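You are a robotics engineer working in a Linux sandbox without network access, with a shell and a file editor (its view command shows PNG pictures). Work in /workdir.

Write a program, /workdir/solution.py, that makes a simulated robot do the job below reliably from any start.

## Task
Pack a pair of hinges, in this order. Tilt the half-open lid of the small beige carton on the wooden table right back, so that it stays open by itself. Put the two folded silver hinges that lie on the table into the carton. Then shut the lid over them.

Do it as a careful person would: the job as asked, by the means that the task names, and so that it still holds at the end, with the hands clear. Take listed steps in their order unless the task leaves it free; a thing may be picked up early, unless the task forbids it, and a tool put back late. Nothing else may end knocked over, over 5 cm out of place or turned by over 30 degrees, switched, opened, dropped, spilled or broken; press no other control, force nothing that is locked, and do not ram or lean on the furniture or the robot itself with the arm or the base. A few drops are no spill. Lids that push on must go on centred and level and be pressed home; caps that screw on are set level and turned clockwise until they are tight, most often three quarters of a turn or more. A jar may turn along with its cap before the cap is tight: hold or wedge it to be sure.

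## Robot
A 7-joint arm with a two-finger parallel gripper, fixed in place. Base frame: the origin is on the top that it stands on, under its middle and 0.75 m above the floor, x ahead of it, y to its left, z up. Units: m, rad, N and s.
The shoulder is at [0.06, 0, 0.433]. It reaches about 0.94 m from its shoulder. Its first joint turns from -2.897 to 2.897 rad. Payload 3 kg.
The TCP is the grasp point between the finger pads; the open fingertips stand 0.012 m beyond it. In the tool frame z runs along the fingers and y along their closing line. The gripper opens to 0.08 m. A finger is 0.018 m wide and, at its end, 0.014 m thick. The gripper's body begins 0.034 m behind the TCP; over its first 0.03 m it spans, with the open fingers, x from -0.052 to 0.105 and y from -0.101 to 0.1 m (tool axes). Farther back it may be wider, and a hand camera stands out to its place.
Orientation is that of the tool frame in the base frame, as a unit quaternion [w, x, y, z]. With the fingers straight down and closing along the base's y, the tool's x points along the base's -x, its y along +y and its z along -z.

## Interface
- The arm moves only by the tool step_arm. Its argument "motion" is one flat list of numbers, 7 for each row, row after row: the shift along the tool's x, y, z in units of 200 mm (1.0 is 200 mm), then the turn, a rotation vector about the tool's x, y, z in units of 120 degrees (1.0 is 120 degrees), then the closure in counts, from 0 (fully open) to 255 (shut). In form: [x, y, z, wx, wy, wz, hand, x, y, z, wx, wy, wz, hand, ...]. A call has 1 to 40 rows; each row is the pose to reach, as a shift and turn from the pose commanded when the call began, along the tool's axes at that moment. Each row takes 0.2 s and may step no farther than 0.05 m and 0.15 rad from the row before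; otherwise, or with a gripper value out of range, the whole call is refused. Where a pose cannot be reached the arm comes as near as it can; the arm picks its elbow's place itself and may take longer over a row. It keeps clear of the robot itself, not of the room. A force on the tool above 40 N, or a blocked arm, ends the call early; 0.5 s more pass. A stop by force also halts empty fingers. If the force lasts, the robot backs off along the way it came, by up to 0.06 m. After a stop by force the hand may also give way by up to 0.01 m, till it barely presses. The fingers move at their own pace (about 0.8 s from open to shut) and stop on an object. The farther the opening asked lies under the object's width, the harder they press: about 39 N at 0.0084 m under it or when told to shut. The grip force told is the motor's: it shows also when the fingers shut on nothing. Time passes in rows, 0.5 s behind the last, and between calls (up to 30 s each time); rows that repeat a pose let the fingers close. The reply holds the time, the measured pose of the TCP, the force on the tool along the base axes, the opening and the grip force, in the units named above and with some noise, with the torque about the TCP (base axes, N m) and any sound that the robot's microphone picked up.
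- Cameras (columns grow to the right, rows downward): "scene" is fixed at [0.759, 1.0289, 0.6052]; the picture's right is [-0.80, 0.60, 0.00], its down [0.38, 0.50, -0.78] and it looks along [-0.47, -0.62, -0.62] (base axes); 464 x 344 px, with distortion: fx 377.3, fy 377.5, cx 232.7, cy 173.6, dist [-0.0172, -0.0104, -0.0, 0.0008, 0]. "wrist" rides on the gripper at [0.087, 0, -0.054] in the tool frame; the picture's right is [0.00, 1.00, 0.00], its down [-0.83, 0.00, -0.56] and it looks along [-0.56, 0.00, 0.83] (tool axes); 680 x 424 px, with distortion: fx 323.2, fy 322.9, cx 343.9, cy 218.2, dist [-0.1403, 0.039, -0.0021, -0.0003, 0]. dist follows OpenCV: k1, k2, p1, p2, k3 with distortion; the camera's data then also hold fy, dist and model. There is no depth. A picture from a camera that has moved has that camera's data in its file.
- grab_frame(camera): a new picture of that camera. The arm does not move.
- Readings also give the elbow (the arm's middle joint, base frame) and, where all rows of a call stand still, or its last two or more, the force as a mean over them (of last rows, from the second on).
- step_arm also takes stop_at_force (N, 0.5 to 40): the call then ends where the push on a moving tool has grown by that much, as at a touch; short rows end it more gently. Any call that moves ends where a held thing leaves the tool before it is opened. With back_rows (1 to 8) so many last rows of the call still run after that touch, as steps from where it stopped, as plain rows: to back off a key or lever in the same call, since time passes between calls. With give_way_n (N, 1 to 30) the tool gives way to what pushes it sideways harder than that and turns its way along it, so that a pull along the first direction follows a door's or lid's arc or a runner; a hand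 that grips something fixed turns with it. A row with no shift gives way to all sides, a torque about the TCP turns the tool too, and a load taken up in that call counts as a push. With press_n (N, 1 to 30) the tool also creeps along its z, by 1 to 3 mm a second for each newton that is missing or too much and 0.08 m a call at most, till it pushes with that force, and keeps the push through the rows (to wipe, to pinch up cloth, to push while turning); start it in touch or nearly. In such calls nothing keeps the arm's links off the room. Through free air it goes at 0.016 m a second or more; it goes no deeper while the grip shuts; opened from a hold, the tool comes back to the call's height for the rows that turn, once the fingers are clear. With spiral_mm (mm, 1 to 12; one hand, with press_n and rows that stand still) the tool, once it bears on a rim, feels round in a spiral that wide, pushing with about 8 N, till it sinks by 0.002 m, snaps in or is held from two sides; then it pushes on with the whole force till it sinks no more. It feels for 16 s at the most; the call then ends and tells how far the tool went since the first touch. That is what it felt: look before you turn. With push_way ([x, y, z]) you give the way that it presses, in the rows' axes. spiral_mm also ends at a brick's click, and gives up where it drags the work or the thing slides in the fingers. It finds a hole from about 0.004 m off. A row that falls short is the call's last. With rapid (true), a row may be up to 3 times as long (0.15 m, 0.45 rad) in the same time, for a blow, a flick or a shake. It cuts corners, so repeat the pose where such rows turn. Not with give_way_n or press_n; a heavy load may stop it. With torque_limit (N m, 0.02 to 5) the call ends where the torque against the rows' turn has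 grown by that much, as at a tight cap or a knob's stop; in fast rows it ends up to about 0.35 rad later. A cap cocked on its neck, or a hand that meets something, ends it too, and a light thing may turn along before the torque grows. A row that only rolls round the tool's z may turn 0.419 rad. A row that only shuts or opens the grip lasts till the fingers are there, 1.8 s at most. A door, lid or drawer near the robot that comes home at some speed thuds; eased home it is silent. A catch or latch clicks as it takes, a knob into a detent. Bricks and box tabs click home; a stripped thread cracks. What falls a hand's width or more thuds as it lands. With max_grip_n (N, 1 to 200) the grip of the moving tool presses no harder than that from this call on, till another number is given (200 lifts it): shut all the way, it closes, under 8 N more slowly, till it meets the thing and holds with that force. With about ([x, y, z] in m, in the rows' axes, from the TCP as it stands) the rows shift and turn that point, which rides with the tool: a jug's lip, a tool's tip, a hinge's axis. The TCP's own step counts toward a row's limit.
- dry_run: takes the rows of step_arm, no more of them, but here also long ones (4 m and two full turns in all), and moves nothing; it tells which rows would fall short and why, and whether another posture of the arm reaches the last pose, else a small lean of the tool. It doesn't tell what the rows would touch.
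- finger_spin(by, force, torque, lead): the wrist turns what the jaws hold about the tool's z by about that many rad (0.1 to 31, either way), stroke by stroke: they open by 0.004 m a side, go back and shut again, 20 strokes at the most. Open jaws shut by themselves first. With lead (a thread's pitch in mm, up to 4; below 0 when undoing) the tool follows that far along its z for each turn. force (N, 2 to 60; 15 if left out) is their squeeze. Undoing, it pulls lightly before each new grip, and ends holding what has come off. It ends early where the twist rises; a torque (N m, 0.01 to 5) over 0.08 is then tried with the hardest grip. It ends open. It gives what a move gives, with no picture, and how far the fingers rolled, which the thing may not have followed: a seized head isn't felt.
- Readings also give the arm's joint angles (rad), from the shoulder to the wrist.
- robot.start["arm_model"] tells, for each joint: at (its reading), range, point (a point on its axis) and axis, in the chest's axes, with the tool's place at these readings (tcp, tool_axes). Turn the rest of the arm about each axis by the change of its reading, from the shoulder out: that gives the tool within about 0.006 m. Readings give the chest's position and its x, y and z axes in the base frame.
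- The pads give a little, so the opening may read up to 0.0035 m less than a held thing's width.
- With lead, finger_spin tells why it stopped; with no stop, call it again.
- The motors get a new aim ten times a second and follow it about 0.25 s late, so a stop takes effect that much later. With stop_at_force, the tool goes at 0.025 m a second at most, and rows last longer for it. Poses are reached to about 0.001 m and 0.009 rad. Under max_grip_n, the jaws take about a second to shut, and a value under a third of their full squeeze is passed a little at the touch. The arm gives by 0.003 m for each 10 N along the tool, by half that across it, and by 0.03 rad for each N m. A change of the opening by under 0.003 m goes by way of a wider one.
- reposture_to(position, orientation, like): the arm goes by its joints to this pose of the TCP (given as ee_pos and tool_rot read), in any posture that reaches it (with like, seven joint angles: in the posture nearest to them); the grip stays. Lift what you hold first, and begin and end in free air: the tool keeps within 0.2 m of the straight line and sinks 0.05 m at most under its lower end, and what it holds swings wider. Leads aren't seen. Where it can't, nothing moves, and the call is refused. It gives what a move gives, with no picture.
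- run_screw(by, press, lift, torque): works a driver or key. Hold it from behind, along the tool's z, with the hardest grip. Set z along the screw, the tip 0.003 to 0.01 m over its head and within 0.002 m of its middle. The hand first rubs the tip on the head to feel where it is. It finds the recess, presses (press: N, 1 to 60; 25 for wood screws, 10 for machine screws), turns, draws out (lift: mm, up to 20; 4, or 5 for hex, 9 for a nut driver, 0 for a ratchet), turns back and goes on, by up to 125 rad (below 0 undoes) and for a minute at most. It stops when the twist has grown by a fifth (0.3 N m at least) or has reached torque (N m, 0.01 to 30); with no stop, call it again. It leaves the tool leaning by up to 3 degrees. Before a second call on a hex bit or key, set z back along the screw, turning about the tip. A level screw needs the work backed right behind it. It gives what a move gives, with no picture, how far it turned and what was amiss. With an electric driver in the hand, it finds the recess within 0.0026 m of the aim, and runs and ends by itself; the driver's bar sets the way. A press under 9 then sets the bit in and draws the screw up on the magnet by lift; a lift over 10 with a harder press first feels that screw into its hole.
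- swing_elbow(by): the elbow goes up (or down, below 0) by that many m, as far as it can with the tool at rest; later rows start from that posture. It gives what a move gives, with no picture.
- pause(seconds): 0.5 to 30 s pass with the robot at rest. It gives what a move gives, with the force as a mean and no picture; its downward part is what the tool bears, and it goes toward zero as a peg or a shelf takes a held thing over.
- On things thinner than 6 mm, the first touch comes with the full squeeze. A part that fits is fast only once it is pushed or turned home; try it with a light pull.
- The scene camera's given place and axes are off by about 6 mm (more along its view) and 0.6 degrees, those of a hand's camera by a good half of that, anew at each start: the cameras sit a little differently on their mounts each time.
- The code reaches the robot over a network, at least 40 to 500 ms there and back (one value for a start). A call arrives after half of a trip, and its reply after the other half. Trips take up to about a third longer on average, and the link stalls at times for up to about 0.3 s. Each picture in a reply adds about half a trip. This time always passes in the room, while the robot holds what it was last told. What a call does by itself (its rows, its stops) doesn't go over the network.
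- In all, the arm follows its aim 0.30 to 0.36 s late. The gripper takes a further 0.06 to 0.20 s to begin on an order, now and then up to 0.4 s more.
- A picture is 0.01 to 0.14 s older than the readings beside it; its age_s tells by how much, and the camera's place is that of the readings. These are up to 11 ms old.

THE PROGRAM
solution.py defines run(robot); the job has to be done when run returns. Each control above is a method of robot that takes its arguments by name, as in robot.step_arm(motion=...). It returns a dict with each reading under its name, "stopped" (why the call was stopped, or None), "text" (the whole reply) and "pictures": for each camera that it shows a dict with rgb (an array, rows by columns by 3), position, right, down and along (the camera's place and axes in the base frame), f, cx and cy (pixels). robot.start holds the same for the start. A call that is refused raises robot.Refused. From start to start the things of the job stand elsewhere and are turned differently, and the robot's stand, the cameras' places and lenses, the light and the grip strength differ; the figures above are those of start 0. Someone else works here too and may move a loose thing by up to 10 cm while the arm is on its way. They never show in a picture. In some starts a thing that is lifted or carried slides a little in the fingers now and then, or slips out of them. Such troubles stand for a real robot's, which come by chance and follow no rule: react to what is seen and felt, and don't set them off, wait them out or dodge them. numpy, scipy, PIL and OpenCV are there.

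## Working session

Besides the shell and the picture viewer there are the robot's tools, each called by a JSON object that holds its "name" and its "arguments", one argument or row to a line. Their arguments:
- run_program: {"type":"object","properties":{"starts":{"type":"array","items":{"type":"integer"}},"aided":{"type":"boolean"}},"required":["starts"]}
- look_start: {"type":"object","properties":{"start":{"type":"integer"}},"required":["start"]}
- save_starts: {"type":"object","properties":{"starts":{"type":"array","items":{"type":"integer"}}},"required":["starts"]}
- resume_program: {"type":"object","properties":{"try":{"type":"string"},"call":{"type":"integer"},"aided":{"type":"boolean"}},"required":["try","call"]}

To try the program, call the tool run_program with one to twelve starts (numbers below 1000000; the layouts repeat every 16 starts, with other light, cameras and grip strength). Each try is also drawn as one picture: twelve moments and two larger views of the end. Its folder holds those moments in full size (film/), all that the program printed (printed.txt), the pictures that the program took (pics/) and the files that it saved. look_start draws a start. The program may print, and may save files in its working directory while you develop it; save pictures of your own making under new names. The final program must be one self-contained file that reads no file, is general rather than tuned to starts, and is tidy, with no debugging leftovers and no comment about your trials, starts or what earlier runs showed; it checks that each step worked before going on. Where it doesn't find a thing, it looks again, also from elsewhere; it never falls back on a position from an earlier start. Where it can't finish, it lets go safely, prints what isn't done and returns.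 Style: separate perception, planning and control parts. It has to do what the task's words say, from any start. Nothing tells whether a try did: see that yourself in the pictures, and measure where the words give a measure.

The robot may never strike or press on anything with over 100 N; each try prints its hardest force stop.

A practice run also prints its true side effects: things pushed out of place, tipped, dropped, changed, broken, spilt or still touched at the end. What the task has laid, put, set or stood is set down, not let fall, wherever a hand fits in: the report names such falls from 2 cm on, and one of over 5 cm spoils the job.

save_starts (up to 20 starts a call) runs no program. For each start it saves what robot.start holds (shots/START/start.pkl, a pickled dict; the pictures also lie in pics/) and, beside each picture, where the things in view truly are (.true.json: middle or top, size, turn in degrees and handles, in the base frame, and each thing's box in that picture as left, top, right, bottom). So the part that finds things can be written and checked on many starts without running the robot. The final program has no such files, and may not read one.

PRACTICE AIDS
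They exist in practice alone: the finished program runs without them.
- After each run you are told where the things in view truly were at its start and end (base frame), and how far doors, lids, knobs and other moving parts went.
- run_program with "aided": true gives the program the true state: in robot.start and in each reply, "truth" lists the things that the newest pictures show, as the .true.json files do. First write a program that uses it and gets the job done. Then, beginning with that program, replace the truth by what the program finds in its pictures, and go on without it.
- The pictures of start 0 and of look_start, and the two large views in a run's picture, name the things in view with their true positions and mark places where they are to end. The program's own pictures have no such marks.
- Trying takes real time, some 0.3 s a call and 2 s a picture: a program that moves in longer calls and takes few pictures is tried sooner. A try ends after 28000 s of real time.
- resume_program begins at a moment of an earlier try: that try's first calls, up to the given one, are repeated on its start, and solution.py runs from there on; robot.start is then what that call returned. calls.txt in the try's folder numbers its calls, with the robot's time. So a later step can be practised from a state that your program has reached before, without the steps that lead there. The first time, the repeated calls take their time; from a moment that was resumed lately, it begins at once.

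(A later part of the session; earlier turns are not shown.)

{"name": "run_program", "arguments": {
  "starts": [1004,1005,1006,1007,1008,1009,1010,1011,1012,1013,1014,1015]
}}

```text
start 1004: the program ran to its end; ended at 208 s after 94 calls; force stops 0; side effects: none; picture: runs/034_start1004/film.png
truly, at the start (base frame, m): carton lid middle [0.55, -0.059, 0.045], turned to 65.0 degrees (shut 0.0, open 150.0); butt hinge middle [0.742, -0.14, 0.003], turned 163.0 degrees; hinge carton top [0.55, -0.05, 0.001], turned 180.0 degrees; butt hinge middle [0.3, 0.01, 0.003], turned 134.0 degrees; hinge carton middle [0.55, -0.05, 0.014], turned 180.0 degrees; hinge leaf middle [0.301, 0.009, 0.005], turned to 180.0 degrees (shut 180.0, open 0.0); hinge leaf middle [0.743, -0.14, 0.005], turned to 180.0 degrees (shut 180.0, open 0.0)
truly, at the end (base frame, m): carton lid middle [0.549, -0.042, 0.027], turned to -0.0 degrees (shut 0.0, open 150.0); hinge carton top [0.549, -0.044, 0.001], turned 179.0 degrees; hinge carton middle [0.549, -0.044, 0.014], turned 179.0 degrees; welding shuttle middle [0.36, -0.357, 0.028], slid to 0.0 (shut 0.0, open 0.105)
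truly, parts that move: carton lid turns from 0 (shut) to 150 (open) degrees: 65 at the start, -0 to 150 on the way, -0 at the end; hinge leaf turns from 180 (shut) to 0 (open) degrees: 180 at the start, 180 to 180 on the way, 180 at the end; hinge leaf turns from 180 (shut) to 0 (open) degrees: 180 at the start, 180 to 180 on the way, 180 at the end; twin electrodes slides from 0 (shut) to 31 (open) mm: -0 at the start, -0 to -0 on the way, -0 at the end; welding shuttle slides from 0 (shut) to 105 (open) mm: 0 at the start, 0 to 0 on the way, 0 at the end; hinge leaf turns from 180 (shut) to 0 (open) degrees: 180 at the start, 179.8 to 180 on the way, 179.8 at the end; hinge leaf turns from 180 (shut) to 0 (open) degrees: 179.9 at the start, 179.9 to 179.9 on the way, 179.9 at the end; hinge leaf turns from 180 (shut) to 0 (open) degrees: 179.9 at the start, 179.9 to 179.9 on the way, 179.9 at the end
Both hinges are in the carton and its lid is shut.

start 1005: the program ran to its end; ended at 199 s after 89 calls; force stops 0; side effects: none; picture: runs/034_start1005/film.png
truly, at the start (base frame, m): carton lid middle [0.431, 0.347, 0.045], turned to 65.0 degrees (shut 0.0, open 150.0); butt hinge middle [0.602, 0.493, 0.003], turned -2.0 degrees; hinge carton top [0.424, 0.354, 0.001], turned -135.0 degrees; butt hinge middle [0.375, 0.407, 0.003], turned 109.0 degrees; hinge leaf middle [0.376, 0.406, 0.005], turned to 180.0 degrees (shut 180.0, open 0.0); hinge carton middle [0.424, 0.354, 0.014], turned -135.0 degrees; hinge leaf middle [0.6, 0.493, 0.005], turned to 180.0 degrees (shut 180.0, open 0.0)
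truly, at the end (base frame, m): carton lid middle [0.419, 0.36, 0.027], turned to -0.0 degrees (shut 0.0, open 150.0); hinge carton top [0.421, 0.359, 0.001], turned -135.0 degrees; hinge carton middle [0.421, 0.359, 0.014], turned -135.0 degrees; welding shuttle middle [0.507, 0.002, 0.028], slid to 0.0 (shut 0.0, open 0.105)
truly, parts that move: carton lid turns from 0 (shut) to 150 (open) degrees: 65 at the start, -0 to 150 on the way, -0 at the end; hinge leaf turns from 180 (shut) to 0 (open) degrees: 180 at the start, 180 to 180 on the way, 180 at the end; hinge leaf turns from 180 (shut) to 0 (open) degrees: 180 at the start, 180 to 180 on the way, 180 at the end; twin electrodes slides from 0 (shut) to 31 (open) mm: -0 at the start, -0 to -0 on the way, -0 at the end; welding shuttle slides from 0 (shut) to 105 (open) mm: 0 at the start, 0 to 0 on the way, 0 at the end; hinge leaf turns from 180 (shut) to 0 (open) degrees: 180 at the start, 180 to 180 on the way, 180 at the end; hinge leaf turns from 180 (shut) to 0 (open) degrees: 180 at the start, 180 to 180 on the way, 180 at the end; hinge leaf turns from 180 (shut) to 0 (open) degrees: 180 at the start, 180 to 180 on the way, 180 at the end
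Both hinges are in the carton and its lid is shut.

start 1006: the program ran to its end; ended at 216 s after 99 calls; force stops 0; side effects: none; picture: runs/034_start1006/film.png
truly, at the start (base frame, m): carton lid middle [0.395, 0.312, 0.045], turned to 65.0 degrees (shut 0.0, open 150.0); butt hinge middle [0.474, 0.501, 0.003], turned 9.0 degrees; hinge carton top [0.389, 0.318, 0.001], turned -135.0 degrees; butt hinge middle [0.335, 0.179, 0.003], turned -145.0 degrees; hinge carton middle [0.389, 0.318, 0.014], turned -135.0 degrees; hinge leaf middle [0.336, 0.18, 0.005], turned to 180.0 degrees (shut 180.0, open 0.0); hinge leaf middle [0.472, 0.501, 0.005], turned to 180.0 degrees (shut 180.0, open 0.0)
truly, at the end (base frame, m): carton lid middle [0.384, 0.323, 0.027], turned to -0.0 degrees (shut 0.0, open 150.0); hinge carton top [0.385, 0.322, 0.001], turned -135.0 degrees; hinge carton middle [0.385, 0.322, 0.014], turned -135.0 degrees; welding shuttle middle [0.472, -0.033, 0.028], slid to 0.0 (shut 0.0, open 0.105)
truly, parts that move: carton lid turns from 0 (shut) to 150 (open) degrees: 65 at the start, -0 to 150 on the way, -0 at the end; hinge leaf turns from 180 (shut) to 0 (open) degrees: 180 at the start, 180 to 180 on the way, 180 at the end; hinge leaf turns from 180 (shut) to 0 (open) degrees: 180 at the start, 180 to 180 on the way, 180 at the end; twin electrodes slides from 0 (shut) to 31 (open) mm: -0 at the start, -0 to -0 on the way, -0 at the end; welding shuttle slides from 0 (shut) to 105 (open) mm: 0 at the start, 0 to 0 on the way, 0 at the end; hinge leaf turns from 180 (shut) to 0 (open) degrees: 180 at the start, 180 to 180 on the way, 180 at the end; hinge leaf turns from 180 (shut) to 0 (open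) degrees: 180 at the start, 180 to 180 on the way, 180 at the end; hinge leaf turns from 180 (shut) to 0 (open) degrees: 180 at the start, 180 to 180 on the way, 180 at the end
Both hinges are in the carton and its lid is shut.

start 1007: the program ran to its end; ended at 225 s after 90 calls; force stops 0; side effects: none; picture: runs/034_start1007/film.png
truly, at the start (base frame, m): carton lid middle [0.55, -0.059, 0.045], turned to 65.0 degrees (shut 0.0, open 150.0); butt hinge middle [0.809, 0.026, 0.003], turned 161.0 degrees; hinge carton top [0.55, -0.05, 0.001], turned 180.0 degrees; butt hinge middle [0.272, -0.017, 0.003], turned 76.0 degrees; hinge carton middle [0.55, -0.05, 0.014], turned 180.0 degrees; twin electrodes middle [0.4, -0.393, 0.135], slid to -0.0 (shut 0.0, open 0.031); hinge leaf middle [0.272, -0.019, 0.005], turned to 180.0 degrees (shut 180.0, open 0.0); welding shuttle middle [0.36, -0.357, 0.028], slid to 0.0 (shut 0.0, open 0.105)
truly, at the end (base frame, m): carton lid middle [0.551, -0.044, 0.027], turned to -0.0 degrees (shut 0.0, open 150.0); hinge carton top [0.551, -0.046, 0.001], turned -180.0 degrees; hinge carton middle [0.551, -0.046, 0.014], turned -180.0 degrees; twin electrodes middle [0.4, -0.393, 0.135], slid to -0.0 (shut 0.0, open 0.031); welding shuttle middle [0.36, -0.357, 0.028], slid to 0.0 (shut 0.0, open 0.105)
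truly, parts that move: carton lid turns from 0 (shut) to 150 (open) degrees: 65 at the start, -0 to 150 on the way, -0 at the end; twin electrodes slides from 0 (shut) to 31 (open) mm: -0 at the start, -0 to -0 on the way, -0 at the end; hinge leaf turns from 180 (shut) to 0 (open) degrees: 180 at the start, 180 to 180 on the way, 180 at the end; welding shuttle slides from 0 (shut) to 105 (open) mm: 0 at the start, 0 to 0 on the way, 0 at the end; hinge leaf turns from 180 (shut) to 0 (open) degrees: 180 at the start, 180 to 180 on the way, 180 at the end; hinge leaf turns from 180 (shut) to 0 (open) degrees: 180 at the start, 180 to 180 on the way, 180 at the end; bench welder main switch turns from 0 (shut) to 90 (open) degrees: 0 at the start, 0 to 0 on the way, 0 at the end; bench welder heat dial turns from -50 (shut) to 50 (open) degrees: 0 at the start, 0 to 0 on the way, 0 at the end
Both hinges are in the carton and its lid is shut.

start 1008: the program ran to its end; ended at 243 s after 99 calls; force stops 0; side effects: none; picture: runs/034_start1008/film.png
truly, at the start (base frame, m): carton lid middle [0.431, 0.347, 0.045], turned to 65.0 degrees (shut 0.0, open 150.0); butt hinge middle [0.605, 0.628, 0.003], turned -40.0 degrees; hinge carton top [0.424, 0.354, 0.001], turned -135.0 degrees; butt hinge middle [0.376, 0.435, 0.003], turned -101.0 degrees; twin electrodes middle [0.561, 0.005, 0.135], slid to -0.0 (shut 0.0, open 0.031); welding shuttle middle [0.507, 0.002, 0.028], slid to 0.0 (shut 0.0, open 0.105); hinge carton middle [0.424, 0.354, 0.014], turned -135.0 degrees; bench welder main switch middle [0.479, -0.149, 0.106], turned to 0.0 degrees (shut 0.0, open 90.0); bench welder heat dial middle [0.43, -0.197, 0.106],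 turned to 0.0 degrees (shut -50.0, open 50.0); hinge leaf middle [0.377, 0.437, 0.005], turned to 180.0 degrees (shut 180.0, open 0.0); steel flap blank middle [0.318, -0.141, 0.001], turned -114.0 degrees; bench welder counter reset button middle [0.384, -0.247, 0.107], slid to -0.0 (shut 0.0, open 0.003)
truly, at the end (base frame, m): carton lid middle [0.417, 0.357, 0.027], turned to -0.0 degrees (shut 0.0, open 150.0); hinge carton top [0.419, 0.356, 0.001], turned -134.0 degrees; hinge carton middle [0.419, 0.356, 0.014], turned -134.0 degrees; twin electrodes middle [0.561, 0.005, 0.135], slid to -0.0 (shut 0.0, open 0.031); welding shuttle middle [0.507, 0.002, 0.028], slid to 0.0 (shut 0.0, open 0.105)
truly, parts that move: carton lid turns from 0 (shut) to 150 (open) degrees: 65 at the start, -0 to 150 on the way, -0 at the end; twin electrodes slides from 0 (shut) to 31 (open) mm: -0 at the start, -0 to -0 on the way, -0 at the end; welding shuttle slides from 0 (shut) to 105 (open) mm: 0 at the start, 0 to 0 on the way, 0 at the end; bench welder main switch turns from 0 (shut) to 90 (open) degrees: 0 at the start, 0 to 0 on the way, 0 at the end; bench welder heat dial turns from -50 (shut) to 50 (open) degrees: 0 at the start, 0 to 0 on the way, 0 at the end; hinge leaf turns from 180 (shut) to 0 (open) degrees: 180 at the start, 180 to 180 on the way, 180 at the end; bench welder counter reset button slides from 0 (shut) to 3 (open) mm: -0 at the start, -0 to -0 on the way, -0 at the end; hinge leaf turns from 180 (shut) to 0 (open) degrees: 180 at the start, 180 to 180 on the way, 180 at the end
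Trying again: the hinge left the fingers
Both hinges are in the carton and its lid is shut.

start 1009: the program ran to its end; ended at 216 s after 91 calls; force stops 0; side effects: none; picture: runs/034_start1009/film.png
truly, at the start (base frame, m): carton lid middle [0.395, 0.312, 0.045], turned to 65.0 degrees (shut 0.0, open 150.0); butt hinge middle [0.561, 0.489, 0.003], turned 66.0 degrees; hinge carton top [0.389, 0.318, 0.001], turned -135.0 degrees; butt hinge middle [0.27, 0.301, 0.003], turned 125.0 degrees; hinge leaf middle [0.271, 0.299, 0.005], turned to 180.0 degrees (shut 180.0, open 0.0); hinge carton middle [0.389, 0.318, 0.014], turned -135.0 degrees; hinge leaf middle [0.56, 0.487, 0.005], turned to 180.0 degrees (shut 180.0, open 0.0)
truly, at the end (base frame, m): carton lid middle [0.385, 0.322, 0.027], turned to -0.0 degrees (shut 0.0, open 150.0); hinge carton top [0.387, 0.321, 0.001], turned -135.0 degrees; hinge carton middle [0.387, 0.321, 0.014], turned -135.0 degrees; twin electrodes middle [0.525, -0.03, 0.135], slid to -0.0 (shut 0.0, open 0.031); welding shuttle middle [0.472, -0.033, 0.028], slid to 0.0 (shut 0.0, open 0.105)
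truly, parts that move: carton lid turns from 0 (shut) to 150 (open) degrees: 65 at the start, -0 to 150 on the way, -0 at the end; hinge leaf turns from 180 (shut) to 0 (open) degrees: 180 at the start, 180 to 180 on the way, 180 at the end; hinge leaf turns from 180 (shut) to 0 (open) degrees: 180 at the start, 180 to 180 on the way, 180 at the end; twin electrodes slides from 0 (shut) to 31 (open) mm: -0 at the start, -0 to -0 on the way, -0 at the end; welding shuttle slides from 0 (shut) to 105 (open) mm: 0 at the start, 0 to 0 on the way, 0 at the end; hinge leaf turns from 180 (shut) to 0 (open) degrees: 180 at the start, 180 to 180 on the way, 180 at the end; hinge leaf turns from 180 (shut) to 0 (open) degrees: 180 at the start, 180 to 180 on the way, 180 at the end; hinge leaf turns from 180 (shut) to 0 (open) degrees: 180 at the start, 180 to 180 on the way, 180 at the end
Both hinges are in the carton and its lid is shut.

start 1010: the program ran to its end; ended at 246 s after 114 calls; force stops 1, the hardest at 40 N; side effects: none; picture: runs/034_start1010/film.png
truly, at the start (base frame, m): carton lid middle [0.501, 0.418, 0.045], turned to 65.0 degrees (shut 0.0, open 150.0); butt hinge middle [0.545, 0.572, 0.003], turned 128.0 degrees; hinge carton top [0.495, 0.424, 0.001], turned -135.0 degrees; butt hinge middle [0.262, 0.278, 0.003], turned 22.0 degrees; hinge leaf middle [0.26, 0.277, 0.005], turned to 180.0 degrees (shut 180.0, open 0.0)
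truly, at the end (base frame, m): carton lid middle [0.487, 0.432, 0.027], turned to -0.0 degrees (shut 0.0, open 150.0); hinge carton top [0.489, 0.43, 0.001], turned -135.0 degrees; hinge carton middle [0.489, 0.43, 0.014], turned -135.0 degrees; twin electrodes middle [0.631, 0.076, 0.135], slid to -0.0 (shut 0.0, open 0.031); welding shuttle middle [0.578, 0.073, 0.028], slid to 0.0 (shut 0.0, open 0.105)
truly, parts that move: carton lid turns from 0 (shut) to 150 (open) degrees: 65 at the start, -0 to 150 on the way, -0 at the end; hinge leaf turns from 180 (shut) to 0 (open) degrees: 180 at the start, 180 to 180 on the way, 180 at the end; twin electrodes slides from 0 (shut) to 31 (open) mm: -0 at the start, -0 to -0 on the way, -0 at the end; hinge leaf turns from 180 (shut) to 0 (open) degrees: 180 at the start, 180 to 180 on the way, 180 at the end; hinge leaf turns from 180 (shut) to 0 (open) degrees: 180 at the start, 180 to 180 on the way, 180 at the end; welding shuttle slides from 0 (shut) to 105 (open) mm: 0 at the start, 0 to 0 on the way, 0 at the end; hinge leaf turns from 180 (shut) to 0 (open) degrees: 180 at the start, 180 to 180 on the way, 180 at the end; hinge leaf turns from 180 (shut) to 0 (open) degrees: 180 at the start, 180 to 180 on the way, 180 at the end
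Trying again: stopped in row 1: the force on the tool passed its limit at 40 N (the readings are from after the stop); the commanded pose is now the measured one
Both hinges are in the carton and its lid is shut.

start 1011: the program ran to its end; ended at 268 s after 120 calls; force stops 0; side effects: none; picture: runs/034_start1011/film.png
truly, at the start (base frame, m): carton lid middle [0.431, 0.347, 0.045], turned to 65.0 degrees (shut 0.0, open 150.0); butt hinge middle [0.609, 0.51, 0.003], turned -57.0 degrees; hinge carton top [0.424, 0.354, 0.001], turned -135.0 degrees; butt hinge middle [0.353, 0.452, 0.003], turned 149.0 degrees; hinge carton middle [0.424, 0.354, 0.014], turned -135.0 degrees; twin electrodes middle [0.561, 0.005, 0.135], slid to -0.0 (shut 0.0, open 0.031); hinge leaf middle [0.354, 0.451, 0.005], turned to 180.0 degrees (shut 180.0, open 0.0); hinge leaf middle [0.608, 0.511, 0.005], turned to 180.0 degrees (shut 180.0, open 0.0); welding shuttle middle [0.507, 0.002, 0.028], slid to 0.0 (shut 0.0, open 0.105)
truly, at the end (base frame, m): carton lid middle [0.427, 0.35, 0.027], turned to -0.0 degrees (shut 0.0, open 150.0); hinge carton top [0.429, 0.348, 0.001], turned -137.0 degrees; hinge carton middle [0.429, 0.348, 0.014], turned -137.0 degrees; twin electrodes middle [0.561, 0.005, 0.135], slid to -0.0 (shut 0.0, open 0.031); welding shuttle middle [0.507, 0.002, 0.028], slid to 0.0 (shut 0.0, open 0.105)
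truly, parts that move: carton lid turns from 0 (shut) to 150 (open) degrees: 65 at the start, -0 to 150 on the way, -0 at the end; twin electrodes slides from 0 (shut) to 31 (open) mm: -0 at the start, -0 to -0 on the way, -0 at the end; hinge leaf turns from 180 (shut) to 0 (open) degrees: 180 at the start, 180 to 180 on the way, 180 at the end; hinge leaf turns from 180 (shut) to 0 (open) degrees: 180 at the start, 180 to 180 on the way, 180 at the end; welding shuttle slides from 0 (shut) to 105 (open) mm: 0 at the start, 0 to 0 on the way, 0 at the end; hinge leaf turns from 180 (shut) to 0 (open) degrees: 178.4 at the start, 178.4 to 178.4 on the way, 178.4 at the end; hinge leaf turns from 180 (shut) to 0 (open) degrees: 178.4 at the start, 178.4 to 178.4 on the way, 178.4 at the end; hinge leaf turns from 180 (shut) to 0 (open) degrees: 178.4 at the start, 178.4 to 178.4 on the way, 178.4 at the end
Both hinges are in the carton and its lid is shut.

start 1012: the program ran to its end; ended at 230 s after 93 calls; force stops 0; side effects: none; picture: runs/034_start1012/film.png
truly, at the start (base frame, m): carton lid middle [0.431, 0.347, 0.045], turned to 65.0 degrees (shut 0.0, open 150.0); butt hinge middle [0.506, 0.396, 0.003], turned -115.0 degrees; hinge carton top [0.424, 0.354, 0.001], turned -135.0 degrees; butt hinge middle [0.28, 0.111, 0.003], turned 45.0 degrees; twin electrodes middle [0.561, 0.005, 0.135], slid to -0.0 (shut 0.0, open 0.031); welding shuttle middle [0.507, 0.002, 0.028], slid to 0.0 (shut 0.0, open 0.105); hinge carton middle [0.424, 0.354, 0.014], turned -135.0 degrees; hinge leaf middle [0.279, 0.11, 0.005], turned to 180.0 degrees (shut 180.0, open 0.0); bench welder main switch middle [0.479, -0.149, 0.106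], turned to 0.0 degrees (shut 0.0, open 90.0); hinge leaf middle [0.507, 0.397, 0.005], turned to 180.0 degrees (shut 180.0, open 0.0); bench welder weld button middle [0.474, -0.247, 0.211], slid to -0.0 (shut 0.0, open 0.005); bench welder heat dial middle [0.43, -0.197, 0.106], turned to 0.0 degrees (shut -50.0, open 50.0)
truly, at the end (base frame, m): carton lid middle [0.419, 0.362, 0.027], turned to -0.0 degrees (shut 0.0, open 150.0); hinge carton top [0.421, 0.36, 0.001], turned -135.0 degrees; hinge carton middle [0.421, 0.36, 0.014], turned -135.0 degrees; welding shuttle middle [0.507, 0.002, 0.028], slid to 0.0 (shut 0.0, open 0.105)
truly, parts that move: carton lid turns from 0 (shut) to 150 (open) degrees: 65 at the start, -0 to 150 on the way, -0 at the end; twin electrodes slides from 0 (shut) to 31 (open) mm: -0 at the start, -0 to -0 on the way, -0 at the end; welding shuttle slides from 0 (shut) to 105 (open) mm: 0 at the start, 0 to 0 on the way, 0 at the end; hinge leaf turns from 180 (shut) to 0 (open) degrees: 180 at the start, 180 to 180 on the way, 180 at the end; bench welder main switch turns from 0 (shut) to 90 (open) degrees: 0 at the start, 0 to 0 on the way, 0 at the end; hinge leaf turns from 180 (shut) to 0 (open) degrees: 180 at the start, 180 to 180 on the way, 180 at the end; bench welder weld button slides from 0 (shut) to 5 (open) mm: -0 at the start, -0 to -0 on the way, -0 at the end; bench welder heat dial turns from -50 (shut) to 50 (open) degrees: 0 at the start, 0 to 0 on the way, 0 at the end
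Both hinges are in the carton and its lid is shut.

start 1013: the program ran to its end; ended at 247 s after 102 calls; force stops 0; side effects: none; picture: runs/034_start1013/film.png
truly, at the start (base frame, m): carton lid middle [0.431, 0.347, 0.045], turned to 65.0 degrees (shut 0.0, open 150.0); butt hinge middle [0.475, 0.491, 0.003], turned -125.0 degrees; hinge carton top [0.424, 0.354, 0.001], turned -135.0 degrees; butt hinge middle [0.488, 0.308, 0.003], turned -36.0 degrees; hinge carton middle [0.424, 0.354, 0.014], turned -135.0 degrees; hinge leaf middle [0.477, 0.492, 0.005], turned to 180.0 degrees (shut 180.0, open 0.0); hinge leaf middle [0.486, 0.309, 0.005], turned to 180.0 degrees (shut 180.0, open 0.0)
truly, at the end (base frame, m): carton lid middle [0.419, 0.361, 0.027], turned to -0.0 degrees (shut 0.0, open 150.0); hinge carton top [0.421, 0.36, 0.001], turned -136.0 degrees; hinge carton middle [0.421, 0.36, 0.014], turned -136.0 degrees; twin electrodes middle [0.561, 0.005, 0.135], slid to -0.0 (shut 0.0, open 0.031); welding shuttle middle [0.507, 0.002, 0.028], slid to 0.0 (shut 0.0, open 0.105)
truly, parts that move: carton lid turns from 0 (shut) to 150 (open) degrees: 65 at the start, -0 to 150 on the way, -0 at the end; hinge leaf turns from 180 (shut) to 0 (open) degrees: 180 at the start, 180 to 180 on the way, 180 at the end; hinge leaf turns from 180 (shut) to 0 (open) degrees: 180 at the start, 180 to 180 on the way, 180 at the end; twin electrodes slides from 0 (shut) to 31 (open) mm: -0 at the start, -0 to -0 on the way, -0 at the end; welding shuttle slides from 0 (shut) to 105 (open) mm: 0 at the start, 0 to 0 on the way, 0 at the end; hinge leaf turns from 180 (shut) to 0 (open) degrees: 180 at the start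, 180 to 180 on the way, 180 at the end; hinge leaf turns from 180 (shut) to 0 (open) degrees: 179.5 at the start, 179.5 to 179.5 on the way, 179.5 at the end; hinge leaf turns from 180 (shut) to 0 (open) degrees: 179.5 at the start, 179.5 to 179.5 on the way, 179.5 at the end
Both hinges are in the carton and its lid is shut.

start 1014: the program ran to its end; ended at 243 s after 96 calls; force stops 0; side effects: none; picture: runs/034_start1014/film.png
truly, at the start (base frame, m): carton lid middle [0.395, 0.312, 0.045], turned to 65.0 degrees (shut 0.0, open 150.0); butt hinge middle [0.542, 0.662, 0.003], turned 131.0 degrees; hinge carton top [0.389, 0.318, 0.001], turned -135.0 degrees; butt hinge middle [0.336, 0.259, 0.003], turned 52.0 degrees; hinge carton middle [0.389, 0.318, 0.014], turned -135.0 degrees; hinge leaf middle [0.335, 0.258, 0.005], turned to 180.0 degrees (shut 180.0, open 0.0); twin electrodes middle [0.525, -0.03, 0.135], slid to -0.0 (shut 0.0, open 0.031)
truly, at the end (base frame, m): carton lid middle [0.384, 0.323, 0.027], turned to -0.0 degrees (shut 0.0, open 150.0); hinge carton top [0.386, 0.322, 0.001], turned -135.0 degrees; hinge carton middle [0.386, 0.322, 0.014], turned -135.0 degrees; twin electrodes middle [0.525, -0.03, 0.135], slid to -0.0 (shut 0.0, open 0.031); welding shuttle middle [0.472, -0.033, 0.028], slid to 0.0 (shut 0.0, open 0.105)
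truly, parts that move: carton lid turns from 0 (shut) to 150 (open) degrees: 65 at the start, -0 to 150 on the way, -0 at the end; hinge leaf turns from 180 (shut) to 0 (open) degrees: 180 at the start, 180 to 180 on the way, 180 at the end; twin electrodes slides from 0 (shut) to 31 (open) mm: -0 at the start, -0 to -0 on the way, -0 at the end; hinge leaf turns from 180 (shut) to 0 (open) degrees: 180 at the start, 180 to 180 on the way, 180 at the end; hinge leaf turns from 180 (shut) to 0 (open) degrees: 180 at the start, 180 to 180 on the way, 180 at the end; welding shuttle slides from 0 (shut) to 105 (open) mm: 0 at the start, 0 to 0 on the way, 0 at the end; hinge leaf turns from 180 (shut) to 0 (open) degrees: 180 at the start, 180 to 180 on the way, 180 at the end; hinge leaf turns from 180 (shut) to 0 (open) degrees: 179.9 at the start, 179.9 to 179.9 on the way, 179.9 at the end
Both hinges are in the carton and its lid is shut.

start 1015: the program ran to its end; ended at 205 s after 92 calls; force stops 0; side effects: none; picture: runs/034_start1015/film.png
truly, at the start (base frame, m): carton lid middle [0.431, 0.347, 0.045], turned to 65.0 degrees (shut 0.0, open 150.0); butt hinge middle [0.364, 0.392, 0.003], turned 32.0 degrees; hinge carton top [0.424, 0.354, 0.001], turned -135.0 degrees; butt hinge middle [0.191, 0.277, 0.003], turned 35.0 degrees; hinge carton middle [0.424, 0.354, 0.014], turned -135.0 degrees; twin electrodes middle [0.561, 0.005, 0.135], slid to -0.0 (shut 0.0, open 0.031); hinge leaf middle [0.363, 0.392, 0.005], turned to 180.0 degrees (shut 180.0, open 0.0); welding shuttle middle [0.507, 0.002, 0.028], slid to 0.0 (shut 0.0, open 0.105); hinge leaf middle [0.19, 0.276, 0.005], turned to 180.0 degrees (shut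 180.0, open 0.0); bench welder main switch middle [0.479, -0.149, 0.106], turned to 0.0 degrees (shut 0.0, open 90.0)
truly, at the end (base frame, m): carton lid middle [0.418, 0.36, 0.027], turned to -0.0 degrees (shut 0.0, open 150.0); hinge carton top [0.42, 0.359, 0.001], turned -134.0 degrees; hinge carton middle [0.42, 0.359, 0.014], turned -134.0 degrees; welding shuttle middle [0.507, 0.002, 0.028], slid to 0.0 (shut 0.0, open 0.105)
truly, parts that move: carton lid turns from 0 (shut) to 150 (open) degrees: 65 at the start, -0 to 148.4 on the way, -0 at the end; twin electrodes slides from 0 (shut) to 31 (open) mm: -0 at the start, -0 to -0 on the way, -0 at the end; hinge leaf turns from 180 (shut) to 0 (open) degrees: 180 at the start, 180 to 180 on the way, 180 at the end; welding shuttle slides from 0 (shut) to 105 (open) mm: 0 at the start, 0 to 0 on the way, 0 at the end; hinge leaf turns from 180 (shut) to 0 (open) degrees: 180 at the start, 179.9 to 180 on the way, 179.9 at the end; bench welder main switch turns from 0 (shut) to 90 (open) degrees: 0 at the start, 0 to 0 on the way, 0 at the end; hinge leaf turns from 180 (shut) to 0 (open) degrees: 180 at the start, 180 to 180 on the way, 180 at the end; hinge leaf turns from 180 (shut) to 0 (open) degrees: 180 at the start, 180 to 180 on the way, 180 at the end
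Both hinges are in the carton and its lid is shut.
```

```bash
cd /workdir; md5sum solution.py dev/final_candidate.py; ls runs | tail -20; ls runs/034* | head -50
```

```text
eaba7c2fde149aa5886baa7d513533f0  solution.py
eaba7c2fde149aa5886baa7d513533f0  dev/final_candidate.py
032_start120
032_start121
032_start122
032_start123
033_start10
033_start12
033_start7
033_start9
034_start1004
034_start1005
034_start1006
034_start1007
034_start1008
034_start1009
034_start1010
034_start1011
034_start1012
034_start1013
034_start1014
034_start1015
runs/034_start1004:
calls.txt
film
film.png
pics
printed.txt
solution.py

runs/034_start1005:
calls.txt
film
film.png
pics
printed.txt
solution.py

runs/034_start1006:
calls.txt
film
film.png
pics
printed.txt
solution.py

runs/034_start1007:
calls.txt
film
film.png
pics
printed.txt
solution.py

runs/034_start1008:
calls.txt
film
film.png
pics
printed.txt
solution.py

runs/034_start1009:
calls.txt
film
film.png
pics
printed.txt
solution.py

runs/034_start1010:
calls.txt
```

```bash
cd /workdir; for d in runs/034_*; do echo == $d; cat $d/printed.txt; ls $d/pics | grep png | wc -l; done; cat runs/034_start1010/calls.txt | cut -c1-220
```

```text
== runs/034_start1004
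Both hinges are in the carton and its lid is shut.
32
== runs/034_start1005
Both hinges are in the carton and its lid is shut.
32
== runs/034_start1006
Both hinges are in the carton and its lid is shut.
32
== runs/034_start1007
Both hinges are in the carton and its lid is shut.
32
== runs/034_start1008
Trying again: the hinge left the fingers
Both hinges are in the carton and its lid is shut.
33
== runs/034_start1009
Both hinges are in the carton and its lid is shut.
32
== runs/034_start1010
Trying again: stopped in row 1: the force on the tool passed its limit at 40 N (the readings are from after the stop); the commanded pose is now the measured one
Both hinges are in the carton and its lid is shut.
34
== runs/034_start1011
Both hinges are in the carton and its lid is shut.
39
== runs/034_start1012
Both hinges are in the carton and its lid is shut.
32
== runs/034_start1013
Both hinges are in the carton and its lid is shut.
34
== runs/034_start1014
Both hinges are in the carton and its lid is shut.
34
== runs/034_start1015
Both hinges are in the carton and its lid is shut.
32
1 0.1 s grab_frame
2 5.9 s step_arm
3 6.0 s grab_frame
4 8.9 s step_arm
5 9.0 s grab_frame
6 15.5 s step_arm
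7 15.6 s grab_frame
8 19.8 s step_arm
9 19.9 s grab_frame
10 24.2 s step_arm
11 24.3 s grab_frame
12 37.4 s step_arm
13 37.5 s grab_frame
14 41.8 s step_arm
15 41.9 s grab_frame
16 45.7 s step_arm
17 45.8 s grab_frame
18 48.1 s step_arm
19 49.2 s step_arm
20 50.4 s step_arm
21 52.5 s step_arm
22 53.7 s step_arm
23 60.4 s step_arm
24 66.2 s step_arm
25 68.8 s step_arm
26 70.9 s step_arm
27 73.9 s step_arm
28 74.0 s grab_frame
29 78.2 s step_arm
30 78.3 s grab_frame
31 82.2 s step_arm
32 86.1 s step_arm
33 89.1 s step_arm
34 89.2 s grab_frame
35 93.5 s step_arm
36 93.6 s grab_frame
37 97.8 s step_arm
38 97.9 s grab_frame
39 103.8 s step_arm
40 105.5 s step_arm
41 105.7 s grab_frame
42 107.1 s step_arm
43 108.5 s step_arm
44 109.6 s step_arm
45 110.7 s step_arm
46 112.5 s step_arm
47 113.8 s step_arm
48 115.2 s step_arm
49 116.4 s step_arm
50 118.2 s step_arm
51 120.3 s step_arm
52 125.9 s step_arm
53 127.6 s step_arm
54 127.7 s grab_frame
55 133.6 s step_arm
56 135.3 s step_arm
57 135.5 s grab_frame
58 136.9 s step_arm
59 138.3 s step_arm
60 139.4 s step_arm
61 140.5 s step_arm
62 142.1 s step_arm
63 144.8 s step_arm
64 144.9 s grab_frame
65 148.4 s step_arm
66 148.5 s grab_frame
67 152.7 s step_arm
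68 155.1 s step_arm
69 155.1 s grab_frame
70 158.8 s step_arm
71 160.3 s step_arm
72 162.9 s step_arm
73 163.0 s grab_frame
74 168.6 s step_arm
75 168.7 s grab_frame
76 171.1 s step_arm
77 171.2 s grab_frame
78 172.7 s step_arm
79 174.0 s step_arm
80 175.2 s step_arm
81 176.7 s step_arm
82 178.0 s step_arm
83 179.4 s step_arm
84 180.7 s step_arm
85 182.1 s step_arm
86 183.4 s step_arm
87 186.2 s step_arm
88 186.4 s grab_frame
89 191.1 s step_arm
90 191.2 s grab_frame
91 195.0 s step_arm
92 197.0 s step_arm
93 197.1 s grab_frame
94 200.6 s step_arm
95 202.1 s step_arm
96 204.5 s step_arm
97 204.6 s grab_frame
98 208.7 s step_arm
99 208.8 s grab_frame
100 213.1 s step_arm
101 213.2 s grab_frame
102 219.1 s step_arm
103 219.2 s grab_frame
104 221.6 s step_arm
105 222.8 s step_arm
106 223.9 s step_arm
107 230.3 s step_arm
108 231.5 s step_arm
109 234.2 s step_arm
110 234.3 s grab_frame
111 238.6 s step_arm
112 238.7 s grab_frame
113 244.2 s step_arm
114 245.8 s step_arm
```

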